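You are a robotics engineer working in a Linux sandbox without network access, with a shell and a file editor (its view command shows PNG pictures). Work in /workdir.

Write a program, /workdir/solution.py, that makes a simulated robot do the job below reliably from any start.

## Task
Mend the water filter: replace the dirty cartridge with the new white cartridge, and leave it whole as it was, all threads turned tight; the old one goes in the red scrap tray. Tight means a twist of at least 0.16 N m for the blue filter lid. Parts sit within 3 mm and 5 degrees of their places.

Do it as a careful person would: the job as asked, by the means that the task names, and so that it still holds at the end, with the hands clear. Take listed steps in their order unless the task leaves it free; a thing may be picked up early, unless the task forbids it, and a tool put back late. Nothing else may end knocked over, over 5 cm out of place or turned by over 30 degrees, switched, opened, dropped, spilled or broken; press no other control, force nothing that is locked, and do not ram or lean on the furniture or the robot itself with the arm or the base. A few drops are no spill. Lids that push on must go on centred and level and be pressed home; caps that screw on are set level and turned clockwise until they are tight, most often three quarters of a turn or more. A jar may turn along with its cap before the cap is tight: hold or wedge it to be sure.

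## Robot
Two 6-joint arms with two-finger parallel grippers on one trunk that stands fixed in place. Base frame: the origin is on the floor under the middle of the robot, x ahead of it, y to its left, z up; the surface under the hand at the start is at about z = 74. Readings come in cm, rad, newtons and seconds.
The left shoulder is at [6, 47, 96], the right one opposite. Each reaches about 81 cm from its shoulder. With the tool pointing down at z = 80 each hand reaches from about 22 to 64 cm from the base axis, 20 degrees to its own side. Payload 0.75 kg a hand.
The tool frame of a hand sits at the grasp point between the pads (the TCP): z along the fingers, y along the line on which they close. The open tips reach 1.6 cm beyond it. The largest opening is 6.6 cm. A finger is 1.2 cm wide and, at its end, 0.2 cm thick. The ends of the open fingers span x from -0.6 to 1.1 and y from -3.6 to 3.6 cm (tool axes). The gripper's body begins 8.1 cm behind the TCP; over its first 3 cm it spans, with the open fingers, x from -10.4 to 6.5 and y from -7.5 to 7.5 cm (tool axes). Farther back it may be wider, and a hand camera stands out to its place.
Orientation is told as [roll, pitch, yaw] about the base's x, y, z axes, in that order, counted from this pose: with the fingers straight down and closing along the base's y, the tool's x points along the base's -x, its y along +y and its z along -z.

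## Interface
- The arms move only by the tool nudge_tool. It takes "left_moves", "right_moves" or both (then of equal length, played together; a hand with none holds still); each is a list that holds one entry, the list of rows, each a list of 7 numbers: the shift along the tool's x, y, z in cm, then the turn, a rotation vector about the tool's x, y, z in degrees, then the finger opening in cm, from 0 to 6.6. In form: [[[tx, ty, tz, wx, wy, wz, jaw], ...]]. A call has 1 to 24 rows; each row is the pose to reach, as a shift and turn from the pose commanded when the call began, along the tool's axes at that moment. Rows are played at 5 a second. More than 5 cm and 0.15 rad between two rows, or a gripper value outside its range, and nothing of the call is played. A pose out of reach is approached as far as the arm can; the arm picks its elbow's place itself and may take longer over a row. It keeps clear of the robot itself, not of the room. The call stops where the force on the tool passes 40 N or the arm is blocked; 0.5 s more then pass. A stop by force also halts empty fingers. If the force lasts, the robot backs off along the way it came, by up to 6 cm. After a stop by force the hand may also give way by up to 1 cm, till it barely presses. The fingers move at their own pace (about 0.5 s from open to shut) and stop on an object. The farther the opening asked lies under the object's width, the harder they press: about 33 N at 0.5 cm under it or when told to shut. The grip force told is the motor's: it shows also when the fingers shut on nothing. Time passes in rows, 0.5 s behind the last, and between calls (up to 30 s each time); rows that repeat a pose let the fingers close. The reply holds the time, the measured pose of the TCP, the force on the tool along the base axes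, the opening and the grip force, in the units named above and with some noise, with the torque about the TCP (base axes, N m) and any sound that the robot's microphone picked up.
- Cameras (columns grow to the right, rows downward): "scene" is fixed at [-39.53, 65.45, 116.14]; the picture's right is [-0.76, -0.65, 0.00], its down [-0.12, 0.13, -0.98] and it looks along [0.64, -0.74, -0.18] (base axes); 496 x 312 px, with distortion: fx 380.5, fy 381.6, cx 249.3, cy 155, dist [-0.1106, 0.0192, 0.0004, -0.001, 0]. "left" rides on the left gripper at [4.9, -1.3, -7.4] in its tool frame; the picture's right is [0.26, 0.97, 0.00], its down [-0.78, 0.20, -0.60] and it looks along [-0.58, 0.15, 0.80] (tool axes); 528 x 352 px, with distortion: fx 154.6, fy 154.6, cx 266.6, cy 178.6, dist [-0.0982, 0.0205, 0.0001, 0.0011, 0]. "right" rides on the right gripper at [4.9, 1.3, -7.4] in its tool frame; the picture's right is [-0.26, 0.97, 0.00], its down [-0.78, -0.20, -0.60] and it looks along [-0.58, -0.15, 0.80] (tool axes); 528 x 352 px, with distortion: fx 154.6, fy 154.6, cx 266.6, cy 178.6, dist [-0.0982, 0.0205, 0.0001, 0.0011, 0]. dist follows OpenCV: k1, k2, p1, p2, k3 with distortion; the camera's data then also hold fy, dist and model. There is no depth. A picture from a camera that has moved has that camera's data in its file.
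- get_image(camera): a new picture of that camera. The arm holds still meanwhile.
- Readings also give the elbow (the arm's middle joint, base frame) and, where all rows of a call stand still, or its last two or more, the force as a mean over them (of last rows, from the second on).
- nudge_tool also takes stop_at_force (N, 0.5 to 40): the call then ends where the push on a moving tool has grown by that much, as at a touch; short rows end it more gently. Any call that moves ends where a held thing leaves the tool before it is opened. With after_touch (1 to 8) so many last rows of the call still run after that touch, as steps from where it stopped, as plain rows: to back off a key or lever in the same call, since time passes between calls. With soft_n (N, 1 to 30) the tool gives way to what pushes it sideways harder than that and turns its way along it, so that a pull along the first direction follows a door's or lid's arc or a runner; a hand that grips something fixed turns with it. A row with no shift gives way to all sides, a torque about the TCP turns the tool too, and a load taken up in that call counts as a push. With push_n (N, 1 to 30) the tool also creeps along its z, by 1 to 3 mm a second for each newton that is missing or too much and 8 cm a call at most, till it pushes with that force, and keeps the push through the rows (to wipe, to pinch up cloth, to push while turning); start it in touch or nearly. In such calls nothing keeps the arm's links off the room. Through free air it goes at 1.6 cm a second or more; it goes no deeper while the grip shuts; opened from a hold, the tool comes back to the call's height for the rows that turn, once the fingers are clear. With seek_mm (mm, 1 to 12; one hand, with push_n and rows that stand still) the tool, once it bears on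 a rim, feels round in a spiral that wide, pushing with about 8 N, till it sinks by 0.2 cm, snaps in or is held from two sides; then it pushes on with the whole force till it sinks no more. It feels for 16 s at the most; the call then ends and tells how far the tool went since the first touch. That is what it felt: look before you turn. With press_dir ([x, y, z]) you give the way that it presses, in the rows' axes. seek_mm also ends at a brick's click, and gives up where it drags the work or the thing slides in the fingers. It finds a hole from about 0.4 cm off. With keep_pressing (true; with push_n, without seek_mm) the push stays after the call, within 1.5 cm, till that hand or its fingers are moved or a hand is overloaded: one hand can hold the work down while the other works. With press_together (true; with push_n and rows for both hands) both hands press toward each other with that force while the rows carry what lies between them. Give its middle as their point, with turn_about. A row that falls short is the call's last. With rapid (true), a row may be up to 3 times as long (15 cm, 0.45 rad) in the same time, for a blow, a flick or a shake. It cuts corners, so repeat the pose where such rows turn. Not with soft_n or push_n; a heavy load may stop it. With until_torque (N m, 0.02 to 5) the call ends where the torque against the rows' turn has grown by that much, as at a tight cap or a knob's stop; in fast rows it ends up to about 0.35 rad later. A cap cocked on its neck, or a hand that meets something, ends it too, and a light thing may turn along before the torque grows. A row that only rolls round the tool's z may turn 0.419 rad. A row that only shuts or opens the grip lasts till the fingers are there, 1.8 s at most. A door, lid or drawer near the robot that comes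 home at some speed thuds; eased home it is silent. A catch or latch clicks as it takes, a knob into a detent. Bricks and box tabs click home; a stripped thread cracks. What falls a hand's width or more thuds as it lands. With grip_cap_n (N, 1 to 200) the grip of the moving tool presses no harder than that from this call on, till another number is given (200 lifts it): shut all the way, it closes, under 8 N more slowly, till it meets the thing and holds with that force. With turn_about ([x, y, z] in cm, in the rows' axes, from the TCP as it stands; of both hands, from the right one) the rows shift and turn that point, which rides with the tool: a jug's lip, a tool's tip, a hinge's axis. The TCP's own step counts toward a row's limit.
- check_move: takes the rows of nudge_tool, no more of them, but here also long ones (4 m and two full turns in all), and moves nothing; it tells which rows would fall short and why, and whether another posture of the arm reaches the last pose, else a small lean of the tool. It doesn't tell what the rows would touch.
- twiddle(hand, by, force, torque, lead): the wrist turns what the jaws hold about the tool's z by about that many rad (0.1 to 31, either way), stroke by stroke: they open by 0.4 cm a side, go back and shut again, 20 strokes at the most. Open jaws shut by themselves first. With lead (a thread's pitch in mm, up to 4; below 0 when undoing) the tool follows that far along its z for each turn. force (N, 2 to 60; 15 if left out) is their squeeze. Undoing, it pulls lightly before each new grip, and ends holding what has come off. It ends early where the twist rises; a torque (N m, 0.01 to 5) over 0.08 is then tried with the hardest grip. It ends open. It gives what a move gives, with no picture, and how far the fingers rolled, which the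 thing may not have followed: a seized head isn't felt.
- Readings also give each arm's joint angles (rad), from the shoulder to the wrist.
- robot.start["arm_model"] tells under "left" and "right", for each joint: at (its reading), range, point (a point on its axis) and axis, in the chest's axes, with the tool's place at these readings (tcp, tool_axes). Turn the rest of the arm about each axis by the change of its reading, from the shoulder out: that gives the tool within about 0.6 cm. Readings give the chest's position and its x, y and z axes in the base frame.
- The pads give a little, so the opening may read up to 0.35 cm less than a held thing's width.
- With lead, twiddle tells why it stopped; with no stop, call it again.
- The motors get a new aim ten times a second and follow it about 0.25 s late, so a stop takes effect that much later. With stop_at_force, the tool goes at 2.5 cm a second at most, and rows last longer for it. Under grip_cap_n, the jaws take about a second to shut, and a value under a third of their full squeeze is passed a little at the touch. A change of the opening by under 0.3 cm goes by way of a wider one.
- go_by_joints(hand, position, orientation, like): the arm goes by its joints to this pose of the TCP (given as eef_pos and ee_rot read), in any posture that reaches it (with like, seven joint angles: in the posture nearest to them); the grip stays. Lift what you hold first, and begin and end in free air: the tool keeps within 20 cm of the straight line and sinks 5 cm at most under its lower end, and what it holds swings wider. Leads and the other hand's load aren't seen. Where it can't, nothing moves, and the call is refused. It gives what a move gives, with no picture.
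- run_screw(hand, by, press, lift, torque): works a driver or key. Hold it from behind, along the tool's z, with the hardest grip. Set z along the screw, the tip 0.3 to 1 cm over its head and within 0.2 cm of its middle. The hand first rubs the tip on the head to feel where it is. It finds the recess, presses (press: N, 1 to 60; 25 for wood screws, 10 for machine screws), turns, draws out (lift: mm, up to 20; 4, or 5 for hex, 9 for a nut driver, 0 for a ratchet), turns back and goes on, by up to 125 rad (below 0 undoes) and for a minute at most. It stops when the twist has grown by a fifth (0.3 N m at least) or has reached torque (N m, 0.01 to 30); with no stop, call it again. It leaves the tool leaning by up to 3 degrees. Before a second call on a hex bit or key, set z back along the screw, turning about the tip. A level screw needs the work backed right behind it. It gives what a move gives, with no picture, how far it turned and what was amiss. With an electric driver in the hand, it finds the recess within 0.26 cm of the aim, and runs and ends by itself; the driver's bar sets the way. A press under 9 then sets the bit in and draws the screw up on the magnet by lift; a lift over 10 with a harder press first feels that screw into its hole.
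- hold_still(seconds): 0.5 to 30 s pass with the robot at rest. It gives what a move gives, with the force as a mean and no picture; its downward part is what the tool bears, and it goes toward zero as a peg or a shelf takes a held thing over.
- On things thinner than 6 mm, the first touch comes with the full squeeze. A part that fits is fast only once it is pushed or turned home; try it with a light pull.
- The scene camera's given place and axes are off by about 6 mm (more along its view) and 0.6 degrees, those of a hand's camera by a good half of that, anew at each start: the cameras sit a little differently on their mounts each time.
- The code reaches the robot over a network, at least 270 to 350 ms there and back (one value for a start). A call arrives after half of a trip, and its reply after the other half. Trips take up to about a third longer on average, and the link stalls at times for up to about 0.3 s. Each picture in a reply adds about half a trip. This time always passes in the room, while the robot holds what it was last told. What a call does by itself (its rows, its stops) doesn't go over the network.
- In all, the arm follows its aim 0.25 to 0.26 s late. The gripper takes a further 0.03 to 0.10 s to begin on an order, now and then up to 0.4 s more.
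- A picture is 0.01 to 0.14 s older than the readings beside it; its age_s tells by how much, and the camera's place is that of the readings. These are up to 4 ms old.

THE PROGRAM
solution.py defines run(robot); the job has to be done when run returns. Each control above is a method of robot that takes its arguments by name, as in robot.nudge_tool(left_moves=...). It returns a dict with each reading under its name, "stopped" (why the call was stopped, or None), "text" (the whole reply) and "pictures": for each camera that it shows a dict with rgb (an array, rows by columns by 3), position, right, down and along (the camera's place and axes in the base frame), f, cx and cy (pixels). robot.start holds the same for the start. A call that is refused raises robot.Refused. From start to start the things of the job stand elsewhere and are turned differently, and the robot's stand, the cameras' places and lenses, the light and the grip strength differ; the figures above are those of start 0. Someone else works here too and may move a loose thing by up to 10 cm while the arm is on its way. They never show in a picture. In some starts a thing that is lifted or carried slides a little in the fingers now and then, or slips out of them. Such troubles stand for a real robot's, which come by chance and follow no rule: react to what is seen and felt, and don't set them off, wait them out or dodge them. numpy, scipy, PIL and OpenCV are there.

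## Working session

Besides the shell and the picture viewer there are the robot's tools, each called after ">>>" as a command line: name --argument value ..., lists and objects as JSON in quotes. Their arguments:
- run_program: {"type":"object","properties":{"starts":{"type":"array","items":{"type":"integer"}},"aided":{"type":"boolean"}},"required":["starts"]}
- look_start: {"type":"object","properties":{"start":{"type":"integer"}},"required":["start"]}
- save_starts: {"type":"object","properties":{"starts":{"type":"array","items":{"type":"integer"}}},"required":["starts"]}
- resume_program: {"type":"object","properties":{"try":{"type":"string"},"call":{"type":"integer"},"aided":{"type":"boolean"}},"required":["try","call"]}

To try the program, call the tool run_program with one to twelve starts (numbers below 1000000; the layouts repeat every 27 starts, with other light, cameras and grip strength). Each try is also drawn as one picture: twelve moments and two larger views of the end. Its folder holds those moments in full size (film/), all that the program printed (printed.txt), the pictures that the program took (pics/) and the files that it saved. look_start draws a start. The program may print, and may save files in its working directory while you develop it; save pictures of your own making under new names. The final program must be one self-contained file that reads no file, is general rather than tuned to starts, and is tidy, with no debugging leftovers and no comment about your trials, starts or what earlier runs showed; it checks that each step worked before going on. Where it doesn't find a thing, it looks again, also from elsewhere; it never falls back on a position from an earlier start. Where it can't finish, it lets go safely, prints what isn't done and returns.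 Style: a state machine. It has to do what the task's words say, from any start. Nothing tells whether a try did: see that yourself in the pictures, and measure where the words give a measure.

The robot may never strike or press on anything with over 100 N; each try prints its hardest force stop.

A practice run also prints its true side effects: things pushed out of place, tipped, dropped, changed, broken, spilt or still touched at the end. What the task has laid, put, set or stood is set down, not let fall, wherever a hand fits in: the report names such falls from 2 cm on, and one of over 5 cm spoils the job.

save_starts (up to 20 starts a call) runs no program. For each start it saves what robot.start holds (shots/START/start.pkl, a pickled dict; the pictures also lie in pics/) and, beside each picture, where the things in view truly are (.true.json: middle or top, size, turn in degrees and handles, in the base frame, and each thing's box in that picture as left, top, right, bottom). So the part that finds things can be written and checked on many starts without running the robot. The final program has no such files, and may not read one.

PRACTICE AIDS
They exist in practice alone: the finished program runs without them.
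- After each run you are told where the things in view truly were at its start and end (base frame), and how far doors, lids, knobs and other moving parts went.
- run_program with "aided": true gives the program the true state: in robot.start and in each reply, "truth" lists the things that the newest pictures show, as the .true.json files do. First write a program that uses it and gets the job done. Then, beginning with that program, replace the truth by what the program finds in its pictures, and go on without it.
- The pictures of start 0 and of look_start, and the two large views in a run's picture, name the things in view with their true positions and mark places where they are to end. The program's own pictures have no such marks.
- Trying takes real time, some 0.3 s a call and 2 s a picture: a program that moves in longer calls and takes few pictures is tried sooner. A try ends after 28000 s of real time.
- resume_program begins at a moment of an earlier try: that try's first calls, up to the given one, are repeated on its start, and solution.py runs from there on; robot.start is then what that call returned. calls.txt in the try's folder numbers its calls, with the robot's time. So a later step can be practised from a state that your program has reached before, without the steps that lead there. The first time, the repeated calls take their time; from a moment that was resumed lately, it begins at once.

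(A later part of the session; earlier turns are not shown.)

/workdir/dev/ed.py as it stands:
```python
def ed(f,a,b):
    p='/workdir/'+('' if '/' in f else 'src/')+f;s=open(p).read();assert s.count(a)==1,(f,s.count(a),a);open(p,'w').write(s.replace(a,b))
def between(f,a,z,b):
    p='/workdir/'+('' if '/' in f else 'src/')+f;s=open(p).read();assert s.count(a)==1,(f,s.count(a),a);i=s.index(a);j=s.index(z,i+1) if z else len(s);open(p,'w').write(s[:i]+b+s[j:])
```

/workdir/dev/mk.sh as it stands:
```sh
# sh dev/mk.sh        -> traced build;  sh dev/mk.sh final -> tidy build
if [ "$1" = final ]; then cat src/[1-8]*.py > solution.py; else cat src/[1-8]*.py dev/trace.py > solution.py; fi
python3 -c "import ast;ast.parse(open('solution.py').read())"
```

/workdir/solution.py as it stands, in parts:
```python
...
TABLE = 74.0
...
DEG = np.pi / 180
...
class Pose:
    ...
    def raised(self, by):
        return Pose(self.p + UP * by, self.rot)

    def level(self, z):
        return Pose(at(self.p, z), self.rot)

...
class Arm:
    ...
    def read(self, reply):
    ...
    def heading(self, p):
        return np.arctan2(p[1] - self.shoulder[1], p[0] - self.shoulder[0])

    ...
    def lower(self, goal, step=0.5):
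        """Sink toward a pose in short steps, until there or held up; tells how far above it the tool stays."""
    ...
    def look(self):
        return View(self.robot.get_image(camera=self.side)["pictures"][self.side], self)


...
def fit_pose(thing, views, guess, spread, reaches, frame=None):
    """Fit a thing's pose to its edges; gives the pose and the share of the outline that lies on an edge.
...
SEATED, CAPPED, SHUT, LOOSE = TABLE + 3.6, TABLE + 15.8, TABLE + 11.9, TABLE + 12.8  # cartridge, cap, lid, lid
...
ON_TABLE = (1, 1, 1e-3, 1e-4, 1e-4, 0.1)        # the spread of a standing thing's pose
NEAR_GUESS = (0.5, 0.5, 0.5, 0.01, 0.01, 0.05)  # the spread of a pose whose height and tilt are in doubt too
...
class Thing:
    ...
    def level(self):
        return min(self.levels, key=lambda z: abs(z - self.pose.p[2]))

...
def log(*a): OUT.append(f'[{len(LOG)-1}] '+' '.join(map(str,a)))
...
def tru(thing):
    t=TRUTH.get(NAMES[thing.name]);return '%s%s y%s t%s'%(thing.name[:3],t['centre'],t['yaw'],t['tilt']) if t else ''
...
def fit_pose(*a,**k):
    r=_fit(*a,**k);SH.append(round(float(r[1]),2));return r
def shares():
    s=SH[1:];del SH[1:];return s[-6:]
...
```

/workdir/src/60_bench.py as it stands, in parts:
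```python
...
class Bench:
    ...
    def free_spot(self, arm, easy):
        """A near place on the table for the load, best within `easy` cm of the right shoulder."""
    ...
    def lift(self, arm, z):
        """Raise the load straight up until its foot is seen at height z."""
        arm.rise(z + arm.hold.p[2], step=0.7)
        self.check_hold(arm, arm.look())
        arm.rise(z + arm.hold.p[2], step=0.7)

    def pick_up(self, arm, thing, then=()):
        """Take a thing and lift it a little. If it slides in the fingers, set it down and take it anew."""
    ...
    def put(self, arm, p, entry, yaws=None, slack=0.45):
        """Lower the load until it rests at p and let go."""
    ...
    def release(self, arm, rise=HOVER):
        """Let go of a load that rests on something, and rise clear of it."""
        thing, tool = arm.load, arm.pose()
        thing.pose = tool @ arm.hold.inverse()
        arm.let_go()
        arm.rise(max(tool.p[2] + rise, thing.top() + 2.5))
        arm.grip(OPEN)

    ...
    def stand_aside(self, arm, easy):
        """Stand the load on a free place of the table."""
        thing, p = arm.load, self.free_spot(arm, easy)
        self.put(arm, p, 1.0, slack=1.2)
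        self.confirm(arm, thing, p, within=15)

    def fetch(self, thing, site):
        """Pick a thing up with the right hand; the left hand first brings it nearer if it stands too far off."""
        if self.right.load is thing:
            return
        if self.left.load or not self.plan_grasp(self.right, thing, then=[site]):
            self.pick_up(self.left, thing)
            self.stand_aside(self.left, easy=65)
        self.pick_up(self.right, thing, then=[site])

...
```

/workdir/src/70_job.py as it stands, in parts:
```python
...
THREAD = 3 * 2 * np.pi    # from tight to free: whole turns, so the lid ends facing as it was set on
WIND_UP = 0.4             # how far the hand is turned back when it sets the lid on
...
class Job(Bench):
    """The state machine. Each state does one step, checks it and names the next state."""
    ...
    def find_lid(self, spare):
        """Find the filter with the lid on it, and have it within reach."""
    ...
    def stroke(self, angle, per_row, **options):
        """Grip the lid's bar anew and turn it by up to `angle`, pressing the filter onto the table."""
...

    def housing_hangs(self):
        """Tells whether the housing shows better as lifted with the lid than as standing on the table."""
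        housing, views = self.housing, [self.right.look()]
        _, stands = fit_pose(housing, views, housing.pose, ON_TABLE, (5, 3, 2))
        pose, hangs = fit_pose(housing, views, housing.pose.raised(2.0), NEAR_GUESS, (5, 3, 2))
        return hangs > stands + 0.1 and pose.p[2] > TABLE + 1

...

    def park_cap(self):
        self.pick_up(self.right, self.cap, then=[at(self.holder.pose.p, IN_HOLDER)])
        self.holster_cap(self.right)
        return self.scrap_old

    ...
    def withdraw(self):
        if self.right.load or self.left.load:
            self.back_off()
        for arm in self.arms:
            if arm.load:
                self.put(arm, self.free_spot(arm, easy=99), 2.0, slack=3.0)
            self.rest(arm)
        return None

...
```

```bash
cd /workdir; python3 - <<'E'
exec(open('dev/ed.py').read())
between('70_job.py',"    def housing_hangs(self):","    def park_cap(self):",'''    def lid_comes_off(self):
        """Lift the lid a little; tells whether the housing stays behind on the table."""
        arm, housing = self.right, self.housing
        try:
            self.pick_up(arm, self.lid)
        except Trouble:
            if arm.load and arm.stopped:
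                return False
            raise
        views = [arm.look()]
        _, stands = fit_pose(housing, views, housing.pose, ON_TABLE, (5, 3, 2))
        pose, hangs = fit_pose(housing, views, housing.pose.raised(2.0), NEAR_GUESS, (5, 3, 2))
        return hangs < stands + 0.15 or pose.p[2] < TABLE + 1

    def park_lid(self):
        arm, place = self.right, self.housing.pose
        self.wound = 0.0
        self.lid.handy = arm.heading(place.p) + WIND_UP - place.yaw
        if not self.lid_comes_off():
            arm.lower(arm.pose().raised(-4))
            self.release(arm)
            self.find_lid(spare=3.0)
            self.stroke(-np.pi, 8 * DEG, until_torque=0.22)
            self.release(arm)
            return self.park_lid
        self.lift(arm, CAPPED + 4.0)
        self.stand_aside(arm, easy=56)
        return self.park_cap

''')
ed('70_job.py','''                self.put(arm, self.free_spot(arm, easy=99), 2.0, slack=3.0)
''','''                self.set_down(arm)
''')
ed('60_bench.py','''    def fetch(self, thing, site):''','''    def set_down(self, arm):
        """Get rid of the load: on a free place of the table, or else on whatever lies under it."""
        try:
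            self.put(arm, self.free_spot(arm, easy=99), 2.0, slack=3.0)
        except Trouble:
            if arm.load:
                arm.lower(arm.pose().level(TABLE + 2))
                self.release(arm)

    def fetch(self, thing, site):''')
E
cat > dev/short.py <<'E'

# ---- dev: unscrew too little (mode 0) or force a false alarm (mode 1)
_un=Job.unscrew;_hh=Job.lid_comes_off;CNT=[0]
def mode(s): return int(s.tray.pose.p[0]<46.5)
def unscrew(s):
    if mode(s)==0: s.wound=THREAD-5.0
    return _un(s)
Job.unscrew=unscrew
def hh(s):
    r=_hh(s);CNT[0]+=1;log('OFF',r,shares(),tru(s.housing),tru(s.lid))
    return r and not (mode(s)==1 and CNT[0]==1)
Job.lid_comes_off=hh
Job.park_cap=lambda s:None
E
sh dev/mk.sh; cat dev/short.py >> solution.py
```

```text
(no output)
```

>>> run_program --starts '[68,125,102,91]' --aided true

```text
start 68: the program ran to its end; ended at 370 s after 201 calls; force stops 0; side effects: none; picture: runs/044_start68/film.png
truly, at the start (base frame, cm): water filter housing middle [52.6, -13.4, 80.5], turned -121.0 degrees; white cartridge middle [57.2, 8.4, 80.1], turned -115.0 degrees; blue filter lid middle [52.6, -13.4, 89.7], turned -121.0 degrees; dirty cartridge middle [52.6, -13.4, 83.7], turned -121.0 degrees; scrap tray top [49.0, -32.0, 74.4], turned -90.0 degrees; cap holder middle [40.0, 2.0, 75.1], turned -90.0 degrees; brown pizza box lid flap middle [50.5, 26.2, 74.1], turned to 0.0 degrees (shut 90.0, open 0.0); red scrap tray middle [49.0, -32.0, 75.5], turned -90.0 degrees; brown pizza box right lid wing middle [39.2, 37.7, 74.1], turned to 0.0 degrees (shut 90.0, open 0.0); brown pizza box lid middle [50.5, 38.1, 74.1], turned to 0.0 degrees (shut 90.0, open 0.0)
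truly, at the end (base frame, cm): water filter housing middle [48.2, -15.5, 80.5], turned -123.0 degrees; white cartridge middle [57.2, 8.4, 80.1], turned -115.0 degrees; blue filter lid middle [37.4, -8.0, 77.8], turned 50.0 degrees; dirty cartridge middle [48.1, -15.5, 83.7], turned -120.0 degrees; scrap tray top [49.0, -32.0, 74.4], turned -90.0 degrees; cap holder middle [40.0, 2.0, 75.1], turned -90.0 degrees; red scrap tray middle [49.0, -32.0, 75.5], turned -90.0 degrees; brown pizza box right lid wing middle [39.2, 37.7, 74.1], turned to 0.0 degrees (shut 90.0, open 0.0); brown pizza box right back ear middle [38.2, 50.4, 74.1], turned to 0.0 degrees (shut 90.0, open 0.0); brown pizza box lid middle [50.5, 38.1, 74.1], turned to 0.0 degrees (shut 90.0, open 0.0); brown pizza box back wall middle [50.5, 50.4, 74.1], turned to -0.0 degrees (shut 90.0, open 0.0); brown pizza box lid flap middle [50.5, 26.2, 74.1], turned to 0.0 degrees (shut 90.0, open 0.0); brown pizza box right side middle [38.2, 63.2, 74.1], turned to 0.0 degrees (shut 90.0, open 0.0); brown pizza box left lid wing middle [61.8, 37.7, 74.1], turned to 0.0 degrees (shut 90.0, open 0.0); brown pizza box middle [50.5, 63.2, 74.1], turned -180.0 degrees; brown pizza box left back ear middle [62.8, 50.4, 74.1], turned to 0.0 degrees (shut 90.0, open 0.0)
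truly, parts that move: brown pizza box lid flap turns from 90 (shut) to 0 (open) degrees: 0 at the start, 0 to 0 on the way, 0 at the end; brown pizza box right lid wing turns from 90 (shut) to 0 (open) degrees: 0 at the start, 0 to 0 on the way, 0 at the end; brown pizza box lid turns from 90 (shut) to 0 (open) degrees: 0 at the start, 0 to 0 on the way, 0 at the end; brown pizza box left lid wing turns from 90 (shut) to 0 (open) degrees: 0 at the start, 0 to 0 on the way, 0 at the end; brown pizza box back wall turns from 90 (shut) to 0 (open) degrees: -0 at the start, -0 to -0 on the way, -0 at the end; brown pizza box right back ear turns from 90 (shut) to 0 (open) degrees: 0 at the start, 0 to 0 on the way, 0 at the end; brown pizza box left back ear turns from 90 (shut) to 0 (open) degrees: 0 at the start, 0 to 0 on the way, 0 at the end; brown pizza box right side turns from 90 (shut) to 0 (open) degrees: 0 at the start, 0 to 0 on the way, 0 at the end

start 125: the program ran to its end; ended at 280 s after 153 calls; force stops 0; side effects: none; picture: runs/044_start125/film.png
truly, at the start (base frame, cm): water filter housing middle [48.1, -15.0, 80.5], turned -104.0 degrees; white cartridge middle [56.4, 15.9, 80.1], turned 140.0 degrees; blue filter lid middle [48.1, -15.0, 89.7], turned -104.0 degrees; dirty cartridge middle [48.1, -15.0, 83.7], turned -104.0 degrees; scrap tray top [44.0, -32.0, 74.4], turned -90.0 degrees; cap holder middle [35.0, 2.0, 75.1], turned -90.0 degrees; brown pizza box lid flap middle [45.5, 26.2, 74.1], turned to 0.0 degrees (shut 90.0, open 0.0); red scrap tray middle [44.0, -32.0, 75.5], turned -90.0 degrees
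truly, at the end (base frame, cm): water filter housing middle [48.3, -15.1, 80.5], turned -103.0 degrees; white cartridge middle [56.4, 15.9, 80.1], turned 140.0 degrees; yellow centring cap middle [48.3, -15.1, 90.1], turned -103.0 degrees; blue filter lid middle [35.6, -12.1, 77.8], turned -94.0 degrees; dirty cartridge middle [48.4, -15.0, 83.7], turned -103.0 degrees; scrap tray top [44.0, -32.0, 74.4], turned -90.0 degrees; cap holder middle [35.0, 2.0, 75.1], turned -90.0 degrees; red scrap tray middle [44.0, -32.0, 75.5], turned -90.0 degrees; brown pizza box right lid wing middle [34.2, 37.7, 74.1], turned to 0.0 degrees (shut 90.0, open 0.0); brown pizza box lid middle [45.5, 38.0, 74.1], turned to 0.0 degrees (shut 90.0, open 0.0); brown pizza box right back ear middle [33.2, 50.4, 74.1], turned to 0.0 degrees (shut 90.0, open 0.0); brown pizza box back wall middle [45.5, 50.3, 74.1], turned to -0.0 degrees (shut 90.0, open 0.0); brown pizza box lid flap middle [45.5, 26.2, 74.1], turned to 0.0 degrees (shut 90.0, open 0.0); brown pizza box left lid wing middle [56.8, 37.7, 74.1], turned to 0.0 degrees (shut 90.0, open 0.0); brown pizza box right side middle [33.2, 63.2, 74.1], turned to 0.0 degrees (shut 90.0, open 0.0); brown pizza box left back ear middle [57.8, 50.4, 74.1], turned to 0.0 degrees (shut 90.0, open 0.0)
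truly, parts that move: brown pizza box lid flap turns from 90 (shut) to 0 (open) degrees: 0 at the start, 0 to 0 on the way, 0 at the end; brown pizza box right lid wing turns from 90 (shut) to 0 (open) degrees: 0 at the start, 0 to 0 on the way, 0 at the end; brown pizza box lid turns from 90 (shut) to 0 (open) degrees: 0 at the start, 0 to 0 on the way, 0 at the end; brown pizza box left lid wing turns from 90 (shut) to 0 (open) degrees: 0 at the start, 0 to 0 on the way, 0 at the end; brown pizza box back wall turns from 90 (shut) to 0 (open) degrees: -0 at the start, -0 to -0 on the way, -0 at the end; brown pizza box left back ear turns from 90 (shut) to 0 (open) degrees: 0 at the start, 0 to 0 on the way, 0 at the end; brown pizza box right back ear turns from 90 (shut) to 0 (open) degrees: 0 at the start, 0 to 0 on the way, 0 at the end; brown pizza box right side turns from 90 (shut) to 0 (open) degrees: 0 at the start, 0 to 0 on the way, 0 at the end

start 102: the program ran to its end; ended at 321 s after 176 calls; force stops 0; side effects: none; picture: runs/044_start102/film.png
truly, at the start (base frame, cm): water filter housing middle [52.2, -11.5, 80.5], turned -118.0 degrees; white cartridge middle [45.5, 3.6, 80.1], turned 14.0 degrees; blue filter lid middle [52.2, -11.5, 89.7], turned -118.0 degrees; dirty cartridge middle [52.2, -11.5, 83.7], turned -118.0 degrees; scrap tray top [44.0, -32.0, 74.4], turned -90.0 degrees; cap holder middle [35.0, 2.0, 75.1], turned -90.0 degrees; brown pizza box lid flap middle [45.5, 26.2, 74.1], turned to 0.0 degrees (shut 90.0, open 0.0); red scrap tray middle [44.0, -32.0, 75.5], turned -90.0 degrees
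truly, at the end (base frame, cm): water filter housing middle [48.0, -14.7, 80.5], turned -117.0 degrees; white cartridge middle [45.5, 3.6, 80.1], turned 14.0 degrees; yellow centring cap middle [48.1, -14.7, 90.1], turned -117.0 degrees; blue filter lid middle [36.1, -8.8, 77.8], turned 76.0 degrees; dirty cartridge middle [48.1, -14.6, 83.7], turned -117.0 degrees; scrap tray top [44.0, -32.0, 74.4], turned -90.0 degrees; cap holder middle [35.0, 2.0, 75.1], turned -90.0 degrees; red scrap tray middle [44.0, -32.0, 75.5], turned -90.0 degrees; brown pizza box right lid wing middle [34.2, 37.7, 74.1], turned to 0.0 degrees (shut 90.0, open 0.0); brown pizza box lid middle [45.5, 38.1, 74.1], turned to 0.0 degrees (shut 90.0, open 0.0); brown pizza box right back ear middle [33.2, 50.4, 74.1], turned to 0.0 degrees (shut 90.0, open 0.0); brown pizza box back wall middle [45.5, 50.4, 74.1], turned to -0.0 degrees (shut 90.0, open 0.0); brown pizza box lid flap middle [45.5, 26.2, 74.1], turned to 0.0 degrees (shut 90.0, open 0.0); brown pizza box left lid wing middle [56.8, 37.7, 74.1], turned to 0.0 degrees (shut 90.0, open 0.0); brown pizza box right side middle [33.2, 63.2, 74.1], turned to 0.0 degrees (shut 90.0, open 0.0); brown pizza box left back ear middle [57.8, 50.4, 74.1], turned to 0.0 degrees (shut 90.0, open 0.0)
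truly, parts that move: brown pizza box lid flap turns from 90 (shut) to 0 (open) degrees: 0 at the start, 0 to 0 on the way, 0 at the end; brown pizza box right lid wing turns from 90 (shut) to 0 (open) degrees: 0 at the start, 0 to 0 on the way, 0 at the end; brown pizza box lid turns from 90 (shut) to 0 (open) degrees: 0 at the start, 0 to 0 on the way, 0 at the end; brown pizza box left lid wing turns from 90 (shut) to 0 (open) degrees: 0 at the start, 0 to 0 on the way, 0 at the end; brown pizza box left back ear turns from 90 (shut) to 0 (open) degrees: 0 at the start, 0 to 0 on the way, 0 at the end; brown pizza box back wall turns from 90 (shut) to 0 (open) degrees: -0 at the start, -0 to -0 on the way, -0 at the end; brown pizza box right back ear turns from 90 (shut) to 0 (open) degrees: 0 at the start, 0 to 0 on the way, 0 at the end; brown pizza box right side turns from 90 (shut) to 0 (open) degrees: 0 at the start, 0 to 0 on the way, 0 at the end

start 91: the program ran to its end; ended at 315 s after 172 calls; force stops 0; side effects: none; picture: runs/044_start91/film.png
truly, at the start (base frame, cm): water filter housing middle [49.7, -13.3, 80.5], turned -88.0 degrees; white cartridge middle [41.1, 9.0, 80.1], turned -174.0 degrees; blue filter lid middle [49.7, -13.3, 89.7], turned -88.0 degrees; dirty cartridge middle [49.7, -13.3, 83.7], turned -88.0 degrees; scrap tray top [44.0, -32.0, 74.4], turned -90.0 degrees; cap holder middle [35.0, 2.0, 75.1], turned -90.0 degrees; brown pizza box lid flap middle [45.5, 26.2, 74.1], turned to 0.0 degrees (shut 90.0, open 0.0); red scrap tray middle [44.0, -32.0, 75.5], turned -90.0 degrees
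truly, at the end (base frame, cm): water filter housing middle [48.3, -14.4, 80.5], turned -87.0 degrees; white cartridge middle [41.1, 9.0, 80.1], turned -174.0 degrees; yellow centring cap middle [48.4, -14.4, 90.1], turned -87.0 degrees; blue filter lid middle [34.1, -13.8, 77.8], turned 122.0 degrees; dirty cartridge middle [48.3, -14.4, 83.7], turned -87.0 degrees; scrap tray top [44.0, -32.0, 74.4], turned -90.0 degrees; cap holder middle [35.0, 2.0, 75.1], turned -90.0 degrees; red scrap tray middle [44.0, -32.0, 75.5], turned -90.0 degrees; brown pizza box right lid wing middle [34.2, 37.7, 74.1], turned to 0.0 degrees (shut 90.0, open 0.0); brown pizza box lid middle [45.5, 38.1, 74.1], turned to 0.0 degrees (shut 90.0, open 0.0); brown pizza box right back ear middle [33.2, 50.4, 74.1], turned to 0.0 degrees (shut 90.0, open 0.0); brown pizza box back wall middle [45.5, 50.4, 74.1], turned to -0.0 degrees (shut 90.0, open 0.0); brown pizza box lid flap middle [45.5, 26.2, 74.1], turned to 0.0 degrees (shut 90.0, open 0.0); brown pizza box left lid wing middle [56.8, 37.7, 74.1], turned to 0.0 degrees (shut 90.0, open 0.0); brown pizza box right side middle [33.2, 63.2, 74.1], turned to 0.0 degrees (shut 90.0, open 0.0); brown pizza box left back ear middle [57.8, 50.4, 74.1], turned to 0.0 degrees (shut 90.0, open 0.0)
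truly, parts that move: brown pizza box lid flap turns from 90 (shut) to 0 (open) degrees: 0 at the start, 0 to 0 on the way, 0 at the end; brown pizza box right lid wing turns from 90 (shut) to 0 (open) degrees: 0 at the start, 0 to 0 on the way, 0 at the end; brown pizza box lid turns from 90 (shut) to 0 (open) degrees: 0 at the start, 0 to 0 on the way, 0 at the end; brown pizza box left lid wing turns from 90 (shut) to 0 (open) degrees: 0 at the start, 0 to 0 on the way, 0 at the end; brown pizza box back wall turns from 90 (shut) to 0 (open) degrees: -0 at the start, -0 to -0 on the way, -0 at the end; brown pizza box left back ear turns from 90 (shut) to 0 (open) degrees: 0 at the start, 0 to 0 on the way, 0 at the end; brown pizza box right back ear turns from 90 (shut) to 0 (open) degrees: 0 at the start, 0 to 0 on the way, 0 at the end; brown pizza box right side turns from 90 (shut) to 0 (open) degrees: 0 at the start, 0 to 0 on the way, 0 at the end
```

```bash
cd /workdir; for r in runs/044_*; do echo $r; sed -n '/##### park_lid/,$p' $r/dev.txt | grep -E 'OFF|#####|roll|TEXT|END' | cut -c1-170; done
```

```text
runs/044_start102
[112] ##### park_lid
[124] OFF True [0.9, 0.91] hou[48.0, -14.7, 80.5] y-117.0 t0 lid[48.0, -14.6, 93.4] y-76.0 t0
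[148] roll -180 r [ 48.25 -14.69  94.24] y104 l1.6 Fz10 Tz-0.07 j1.11 lid[48.0, -14.7, 90.6] y104.0 t0 hou[48.0, -14.7, 80.5] y-117.0 t0
[151] ##### park_lid
[162] OFF True [0.92, 0.91] hou[48.0, -14.7, 80.5] y-117.0 t0 lid[48.0, -14.6, 93.5] y104.0 t0
[176] ##### <lambda>
[176] END hou[48.0, -14.7, 80.5] y-117.0 t0 lid[36.1, -8.8, 77.8] y76.0 t0 cen[48.1, -14.7, 90.1] y-117.0 t0 cap[35.0, 2.0, 75.1] y-90.0 t0 scr[44.0, -32.0, 75.5] y-90.0 
runs/044_start125
[86] ##### park_lid
[98] OFF True [0.92, 0.93] hou[48.3, -15.1, 80.5] y-103.0 t0 lid[48.4, -15.1, 93.2] y-59.0 t0
[121] TEXT ['stopped in row 4 (right hand): the torque grew by the amount asked; the commanded pose is now the measured one']
[121] roll -180 r [ 48.08 -15.14  94.2 ] y-55 l0.3 Fz-2 Tz-0.07 j1.12 lid[48.3, -15.1, 90.6] y-57.0 t0 hou[48.3, -15.1, 80.5] y-103.0 t0
[124] ##### park_lid
[139] OFF True [0.92, 0.95] hou[48.3, -15.1, 80.5] y-103.0 t0 lid[48.3, -15.2, 93.3] y-56.0 t0
[153] ##### <lambda>
[153] END hou[48.3, -15.1, 80.5] y-103.0 t0 lid[35.6, -12.1, 77.8] y-94.0 t0 cen[48.3, -15.1, 90.1] y-103.0 t0 cap[35.0, 2.0, 75.1] y-90.0 t0 scr[44.0, -32.0, 75.5] y-90.
runs/044_start68
[98] ##### park_lid
[114] OFF False [0.49, 0.99] hou[48.1, -15.2, 82.8] y-121.0 t2 lid[48.3, -14.9, 92.7] y-5.0 t2
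[133] roll -180 r [ 47.93 -14.67  94.11] y174 l1.4 Fz7 Tz-0.03 j1.10 lid[48.1, -15.1, 90.6] y174.0 t0 hou[48.1, -15.2, 80.5] y-121.0 t0
[136] ##### park_lid
[152] OFF False [0.51, 0.99] hou[48.0, -15.6, 82.6] y-123.0 t1 lid[48.1, -15.4, 92.7] y174.0 t1
[170] roll -180 r [ 47.96 -15.01  94.16] y173 l1.0 Fz6 Tz-0.07 j1.10 lid[48.2, -15.5, 90.6] y-8.0 t0 hou[48.2, -15.5, 80.5] y-123.0 t0
[173] ##### park_lid
[186] OFF True [1.0, 0.99] hou[48.2, -15.5, 80.5] y-123.0 t0 lid[48.1, -15.6, 93.1] y-5.0 t0
[201] ##### <lambda>
[201] END hou[48.2, -15.5, 80.5] y-123.0 t0 lid[37.4, -8.0, 77.8] y50.0 t0 cen[48.1, -15.5, 90.1] y-120.0 t0 cap[40.0, 2.0, 75.1] y-90.0 t0 scr[49.0, -32.0, 75.5] y-90.0 
runs/044_start91
[110] ##### park_lid
[121] OFF True [0.78, 0.76] hou[48.3, -14.4, 80.5] y-88.0 t0 lid[48.4, -14.3, 93.1] y-42.0 t0
[145] roll -180 r [ 47.96 -14.32  94.74] y137 l0.9 Fz14 Tz-0.04 j1.09 lid[48.3, -14.4, 90.6] y137.0 t0 hou[48.3, -14.4, 80.5] y-87.0 t0
[148] ##### park_lid
[160] OFF True [0.88, 0.87] hou[48.3, -14.4, 80.5] y-87.0 t0 lid[48.4, -14.4, 93.2] y137.0 t1
[172] ##### <lambda>
[172] END hou[48.3, -14.4, 80.5] y-87.0 t0 lid[34.1, -13.8, 77.8] y122.0 t0 cen[48.4, -14.4, 90.1] y-87.0 t0 cap[35.0, 2.0, 75.1] y-90.0 t0 scr[44.0, -32.0, 75.5] y-90.0 
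```

```bash
cd /workdir; sh dev/mk.sh final; wc -l solution.py; awk 'length>120' solution.py; grep -niE 'truth|pickle|open\(|debug|trial|start [0-9]|earlier run' solution.py; python3 -m pyflakes solution.py 2>&1 | head; cp solution.py old/solution_045.py; rm -rf old/src_045; cp -r src old/src_045; cat src/10_base.py src/30_view.py
```

```text
1503 solution.py
python3.13: No module named pyflakes
"""Replace the cartridge of the water filter.

The hand cameras first calibrate both arms on the grain of the table. A state machine then unscrews the lid, parks it
and the centring cap under it, swaps the cartridges and puts the filter together again. After a step that went wrong it
looks over the table, rights what has fallen and takes that step anew. Lengths are in cm, angles in rad.
"""
from collections import Counter, namedtuple
from functools import reduce

import cv2
import numpy as np
from scipy.optimize import least_squares
from scipy.spatial.transform import Rotation

TABLE = 74.0
OPEN = 6.6
UP = np.array([0.0, 0.0, 1.0])
FINGERS_DOWN = np.diag([-1.0, 1.0, -1.0])
DEG = np.pi / 180


class Trouble(Exception):
    """A step did not work."""


# ---------------------------------------------------------------- geometry

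def norm(v):
    return float(np.linalg.norm(v))


def turn(vector):
    return cv2.Rodrigues(np.asarray(vector, float))[0]


def turn_vector(matrix):
    return Rotation.from_matrix(matrix).as_rotvec()


def tool_axes(yaw, lean=0.0):
    """Fingers down, then leaned toward the heading `yaw`."""
    return turn(UP * yaw) @ turn([0, -lean, 0]) @ FINGERS_DOWN


def at(xy, z):
    return np.array([xy[0], xy[1], z], float)


def wrap(angle, period=2 * np.pi):
    return (angle + period / 2) % period - period / 2


def half_turned(angle, about):
    """The angle, brought nearest to `about` by half turns."""
    return about + wrap(angle - about, np.pi)


class Pose:
    """A place and three axes. Calling it carries points from its frame into the outer one."""

    def __init__(self, p, rot=np.eye(3)):
        self.p, self.rot = np.array(p, float), rot

    def __call__(self, points):
        return self.p + np.asarray(points) @ self.rot.T

    def __matmul__(self, other):
        return Pose(self(other.p), self.rot @ other.rot)

    def inverse(self):
        return Pose(-self.p @ self.rot, self.rot.T)

    def raised(self, by):
        return Pose(self.p + UP * by, self.rot)

    def level(self, z):
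        return Pose(at(self.p, z), self.rot)

    @property
    def yaw(self):
        return np.arctan2(-self.rot[0, 1], self.rot[1, 1])

    @property
    def tilt(self):
        return np.arccos(np.clip(self.rot[2, 2], -1, 1))


def upright(p, yaw=0.0):
    return Pose(p, turn(UP * yaw))


def tipped(angle):
    return Pose(np.zeros(3), turn([0, angle, 0]))


def apart(a, b):
    """The distance between two places, seen from above."""
    return norm(a[:2] - b[:2])


def blur(image, sigma):
    return cv2.GaussianBlur(image, (0, 0), sigma)


def sample(image, uv):
    return cv2.remap(image, np.clip(uv, -1e4, 1e4).astype(np.float32), None, cv2.INTER_LINEAR)


# ---------------------------------------------------------------- pictures

class View(Pose):
    """A picture and the pose of its camera."""

    def __init__(self, picture, arm=None):
        axes = np.stack([picture[k] for k in ("right", "down", "along")], 1)
        super().__init__(picture["position"], Rotation.from_matrix(axes).as_matrix())
        self.rgb = np.asarray(picture["rgb"], np.float32)
        self.smooth = blur(self.rgb, 0.7)
        self.focal = np.array([picture["f"], picture.get("fy", picture["f"])])
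        self.centre = np.array([picture["cx"], picture["cy"]])
        self.dist = np.array(picture.get("dist", np.zeros(5)), float)
        self.arm = arm
        if arm:
            self.q = arm.chain.inverse(self @ arm.mount.inverse(), arm.q)[0]
            self.follow_model()
            self.opening, self.load, self.hold = arm.opening, arm.load, arm.hold

    def project(self, points):
        local = (points - self.p) @ self.rot
        depth = np.maximum(local[..., 2], 1e-3)
        x, y = local[..., 0] / depth, local[..., 1] / depth
        r2 = np.minimum(x * x + y * y, 9)
        k1, k2, p1, p2, k3 = self.dist
        gain = 1 + r2 * (k1 + r2 * (k2 + r2 * k3))
        return np.stack([x * gain + 2 * p1 * x * y + p2 * (r2 + 2 * x * x),
                         y * gain + 2 * p2 * x * y + p1 * (r2 + 2 * y * y)], -1) * self.focal + self.centre

    def detail(self, point):
        """How closely the view shows a point: zero if it is out of sight, else the more the nearer it is."""
        return sample(free_pixels(self), self.project(point[None, None]))[0, 0] / norm(point - self.p)

    def tool(self):
        """The pose of the tool that carries the camera."""
        return self @ self.arm.camera(self.q, self.arm.errors).inverse() @ self.arm.pose(self.q)

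    def follow_model(self):
        camera = self.arm.camera(self.q, self.arm.errors)
        self.p, self.rot = camera.p, camera.rot

    def correct(self, change):
        self.p, self.rot = self.p + change[:3], turn(change[3:]) @ self.rot

    def off_model(self, errors=None):
        """Shift and turn from where the arm's model puts the camera."""
        camera = self.arm.camera(self.q, self.arm.errors if errors is None else errors)
        return np.r_[self.p - camera.p, turn_vector(self.rot @ camera.rot.T)]


def plane(xs, ys, z):
    x, y = np.meshgrid(xs, ys, indexing="ij")
    return np.stack([x, y, np.full_like(x, z)], -1)


class Table:
    """A map of the table's grain. Matching pictures on it tells the cameras' true poses and the arms' errors."""

    PER_CM, CELL = 4, 20
    GRID = plane(np.arange(15, 85, 1 / PER_CM), np.arange(-60, 40, 1 / PER_CM), TABLE)
    CELLS = GRID[CELL // 2::CELL, CELL // 2::CELL]
    ERROR_WEIGHT = 1 / np.r_[np.array([0.7, 0.7, 0.8, 2.5, 2.5, 2.5]) * DEG, [0.4] * 3, [0.4 * DEG] * 3] ** 2
    POSE_WEIGHT = 1 / np.r_[[0.04] * 3, [0.06 * DEG] * 3] ** 2
    ROUGH_WEIGHT = 1 / np.r_[[0.6] * 3, [3 * DEG] * 3] ** 2

    def __init__(self, arms):
        self.arms, self.views, self.map = arms, [], None

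    def grain(self, view):
        """The fine pattern of the wood as seen from straight above, and where the view shows it."""
        if not hasattr(view, "wood"):
            r, g, b = cv2.split(blur(view.rgb, 1.2) + 2)
            wood = ((r > 70) & (r > 1.35 * b) & (g > 1.12 * b) & (r < 1.9 * g) & (r > 1.05 * g)).astype(np.uint8)
            wood = cv2.erode(cv2.dilate(wood, np.ones((3, 3))), np.ones((9, 9)), borderValue=0)
            view.wood = np.dstack([np.log(view.rgb @ np.float32([0.3, 0.55, 0.15]) + 10), wood])
        light, seen = cv2.split(sample(view.wood, view.project(self.GRID)))
        ray = self.GRID - view.p
        seen = ((seen > 0.99) & (np.hypot(ray[..., 0], ray[..., 1]) < -1.5 * ray[..., 2])).astype(np.float32)
        fine, wide = (blur(light * seen, sigma) / (blur(seen, sigma) + 1e-4) for sigma in (0.8, 3.5))
        return (fine - wide) * seen, seen

    @staticmethod
    def flow(view, points):
        """How table points seen by fixed pixels move with the camera's shift and turn."""
        ray = points - view.p
        shift = np.tile(np.eye(2, 3), (len(points), 1, 1))
        shift[:, :, 2] = -ray[:, :2] / ray[:, 2:]
        return np.concatenate([shift, np.cross(ray[:, None], shift)], 2)

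    def match(self, first, second):
        """Places where two patterns agree, the small shifts between them there and their weights."""
        def total(image):
            return cv2.resize(image, self.CELLS.shape[1::-1], interpolation=cv2.INTER_AREA) * self.CELL ** 2

        both = cv2.erode(first[1] * second[1], np.ones((3, 3)))
        gx, gy = (g * both * self.PER_CM for g in np.gradient((first[0] + second[0]) / 2))
        a, b = first[0] * both, second[0] * both
        count = total(both)
        good = (count > 0.3 * self.CELL ** 2) & (total(a * b) > 0.45 * np.sqrt(total(a * a) * total(b * b) + 1e-9))
        tensor = np.stack([total(u * v)[good] for u in (gx, gy) for v in (gx, gy)], 1).reshape(-1, 2, 2)
        spread = np.linalg.inv(tensor + 1e-6 * np.eye(2))
        shifts = np.einsum("nij,nj->ni", spread, np.stack([total(g * (b - a))[good] for g in (gx, gy)], 1))
        noise = 12 * total((b - a) ** 2)[good] / count[good] + 1e-5
        return self.CELLS[good], shifts, np.linalg.inv(spread * noise[:, None, None] + 0.02 ** 2 * np.eye(2))

    @staticmethod
    def normal_equations(jac, shifts, weights, guess):
        rest = shifts + jac @ guess
        misfit = np.einsum("ni,nij,nj->n", rest, weights, rest)
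        weighted = jac.transpose(0, 2, 1) @ (weights / (1 + misfit / max(6, 3 * np.median(misfit)))[:, None, None])
        return (weighted @ jac).sum(0), (weighted @ shifts[..., None]).sum(0)[:, 0]

    def search(self, view, reach):
        """Bring a view that lies up to `reach` cm off onto the map; tells how well they then agree."""
        pattern, seen = self.grain(view)
        far, half = int(reach * self.PER_CM), 18
        padded = np.pad(self.map[0], far)
        points, scores = [], []
        for i in range(half, seen.shape[0] - half, half):
            for j in range(half, seen.shape[1] - half, half):
                patch = np.s_[i - half:i + half, j - half:j + half]
                if seen[patch].mean() < 0.6 or self.map[1][patch].mean() < 0.4:
                    continue
                around = padded[i - half:i + half + 2 * far, j - half:j + half + 2 * far]
                own = (pattern[patch] ** 2).sum() + 1e-6
                other = np.maximum(cv2.matchTemplate(around ** 2, seen[patch], cv2.TM_CCORR), 0) + 0.1 * own
                scores.append(cv2.matchTemplate(around, pattern[patch], cv2.TM_CCORR) / np.sqrt(own * other))
                points.append(self.GRID[i, j])
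        count = len(points)
        if count < 5:
            return 0.0
        scores = np.maximum(scores, 0.01) ** 2
        jac = self.flow(view, np.array(points))
        peaks = np.stack(np.unravel_index(scores.reshape(count, -1).argmax(1), scores.shape[1:]), 1)
        odds = scores.max((1, 2)).astype(float) ** 2
        picks = np.random.default_rng(0).choice(count, (3000, 4), p=odds / odds.sum())
        a = jac[picks].reshape(-1, 8, 6).transpose(0, 2, 1) / 0.15
        b = (peaks[picks].reshape(-1, 8, 1) - far) / self.PER_CM / 0.15
        guesses = np.linalg.solve(a @ a.transpose(0, 2, 1) + np.diag(self.ROUGH_WEIGHT), a @ b)[..., 0]
        cells = np.clip(np.rint(np.einsum("nij,kj->kni", jac, guesses) * self.PER_CM).astype(int) + far, 0, 2 * far)
        agreement = scores[np.arange(count), cells[..., 0], cells[..., 1]].mean(1)
        view.correct(guesses[agreement.argmax()])
        return agreement.max()

    def add(self, view):
        """Take a view into the map, if it fits."""
        view.follow_model()
        if self.views:
            self.search(view, 8)
            if self.search(view, 2) < 0.25:
                return False
        self.views.append(view)
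        self.adjust(2)
        return True

    def adjust(self, rounds):
        """Fit all the map's views and both arms' errors together."""
        count = len(self.views)
        size = 6 * count + 12 * len(self.arms)
        slots = np.arange(6 * count).reshape(count, 6)
        arm_slots = dict(zip(self.arms, np.arange(6 * count, size).reshape(-1, 12)))
        for _ in range(rounds):
            base, pull = np.zeros((size, size)), np.zeros(size)
            for arm, index in arm_slots.items():
                base[index, index] += self.ERROR_WEIGHT
                pull[index] += self.ERROR_WEIGHT * arm.errors
            for view, slot in zip(self.views, slots):
                off = view.off_model()
                slopes = [(view.off_model(view.arm.errors + d) - off) / 1e-4 for d in np.eye(12) * 1e-4]
                jac, index = np.hstack([np.eye(6), np.transpose(slopes)]), np.r_[slot, arm_slots[view.arm]]
                base[np.ix_(index, index)] += jac.T * self.POSE_WEIGHT @ jac
                pull[index] += jac.T * self.POSE_WEIGHT @ off
            grains = [self.grain(view) for view in self.views]
            pairs = []
            for i in range(count):
                for j in range(i):
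                    points, shifts, weights = self.match(grains[i], grains[j])
                    if len(points) > 5:
                        jac = np.concatenate([self.flow(self.views[i], points), -self.flow(self.views[j], points)], 2)
                        pairs.append((np.r_[slots[i], slots[j]], jac, shifts, weights * 2 / count))
            change = np.zeros(size)
            for _ in range(4):
                matrix, vector = base.copy(), pull.copy()
                for index, *pair in pairs:
                    block, part = self.normal_equations(*pair, change[index])
                    matrix[np.ix_(index, index)] += block
                    vector[index] += part
                change = -np.linalg.solve(matrix, vector)
            for view, slot in zip(self.views, slots):
                view.correct(change[slot])
            for arm, index in arm_slots.items():
                arm.errors = arm.errors + change[index]
        pattern, seen = np.sum([self.grain(view) for view in self.views], 0)
        self.map = pattern / np.maximum(seen, 1), np.minimum(seen, 1)

    def bare(self):
        """The cells of the map at which the views agree on the grain."""
        grains = [self.grain(view) for view in self.views]
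        count = sum(seen for _, seen in grains)
        even = np.array([p / np.sqrt(blur(p * p, 4) / (blur(seen, 4) + 1e-3) + 1e-5) for p, seen in grains])
        agreement = (even.sum(0) ** 2 - (even ** 2).sum(0)) / np.maximum(count * (count - 1), 1)
        return cv2.morphologyEx(np.uint8(blur(agreement, 4) > 0.25), cv2.MORPH_OPEN, np.ones((13, 13))) > 0
```

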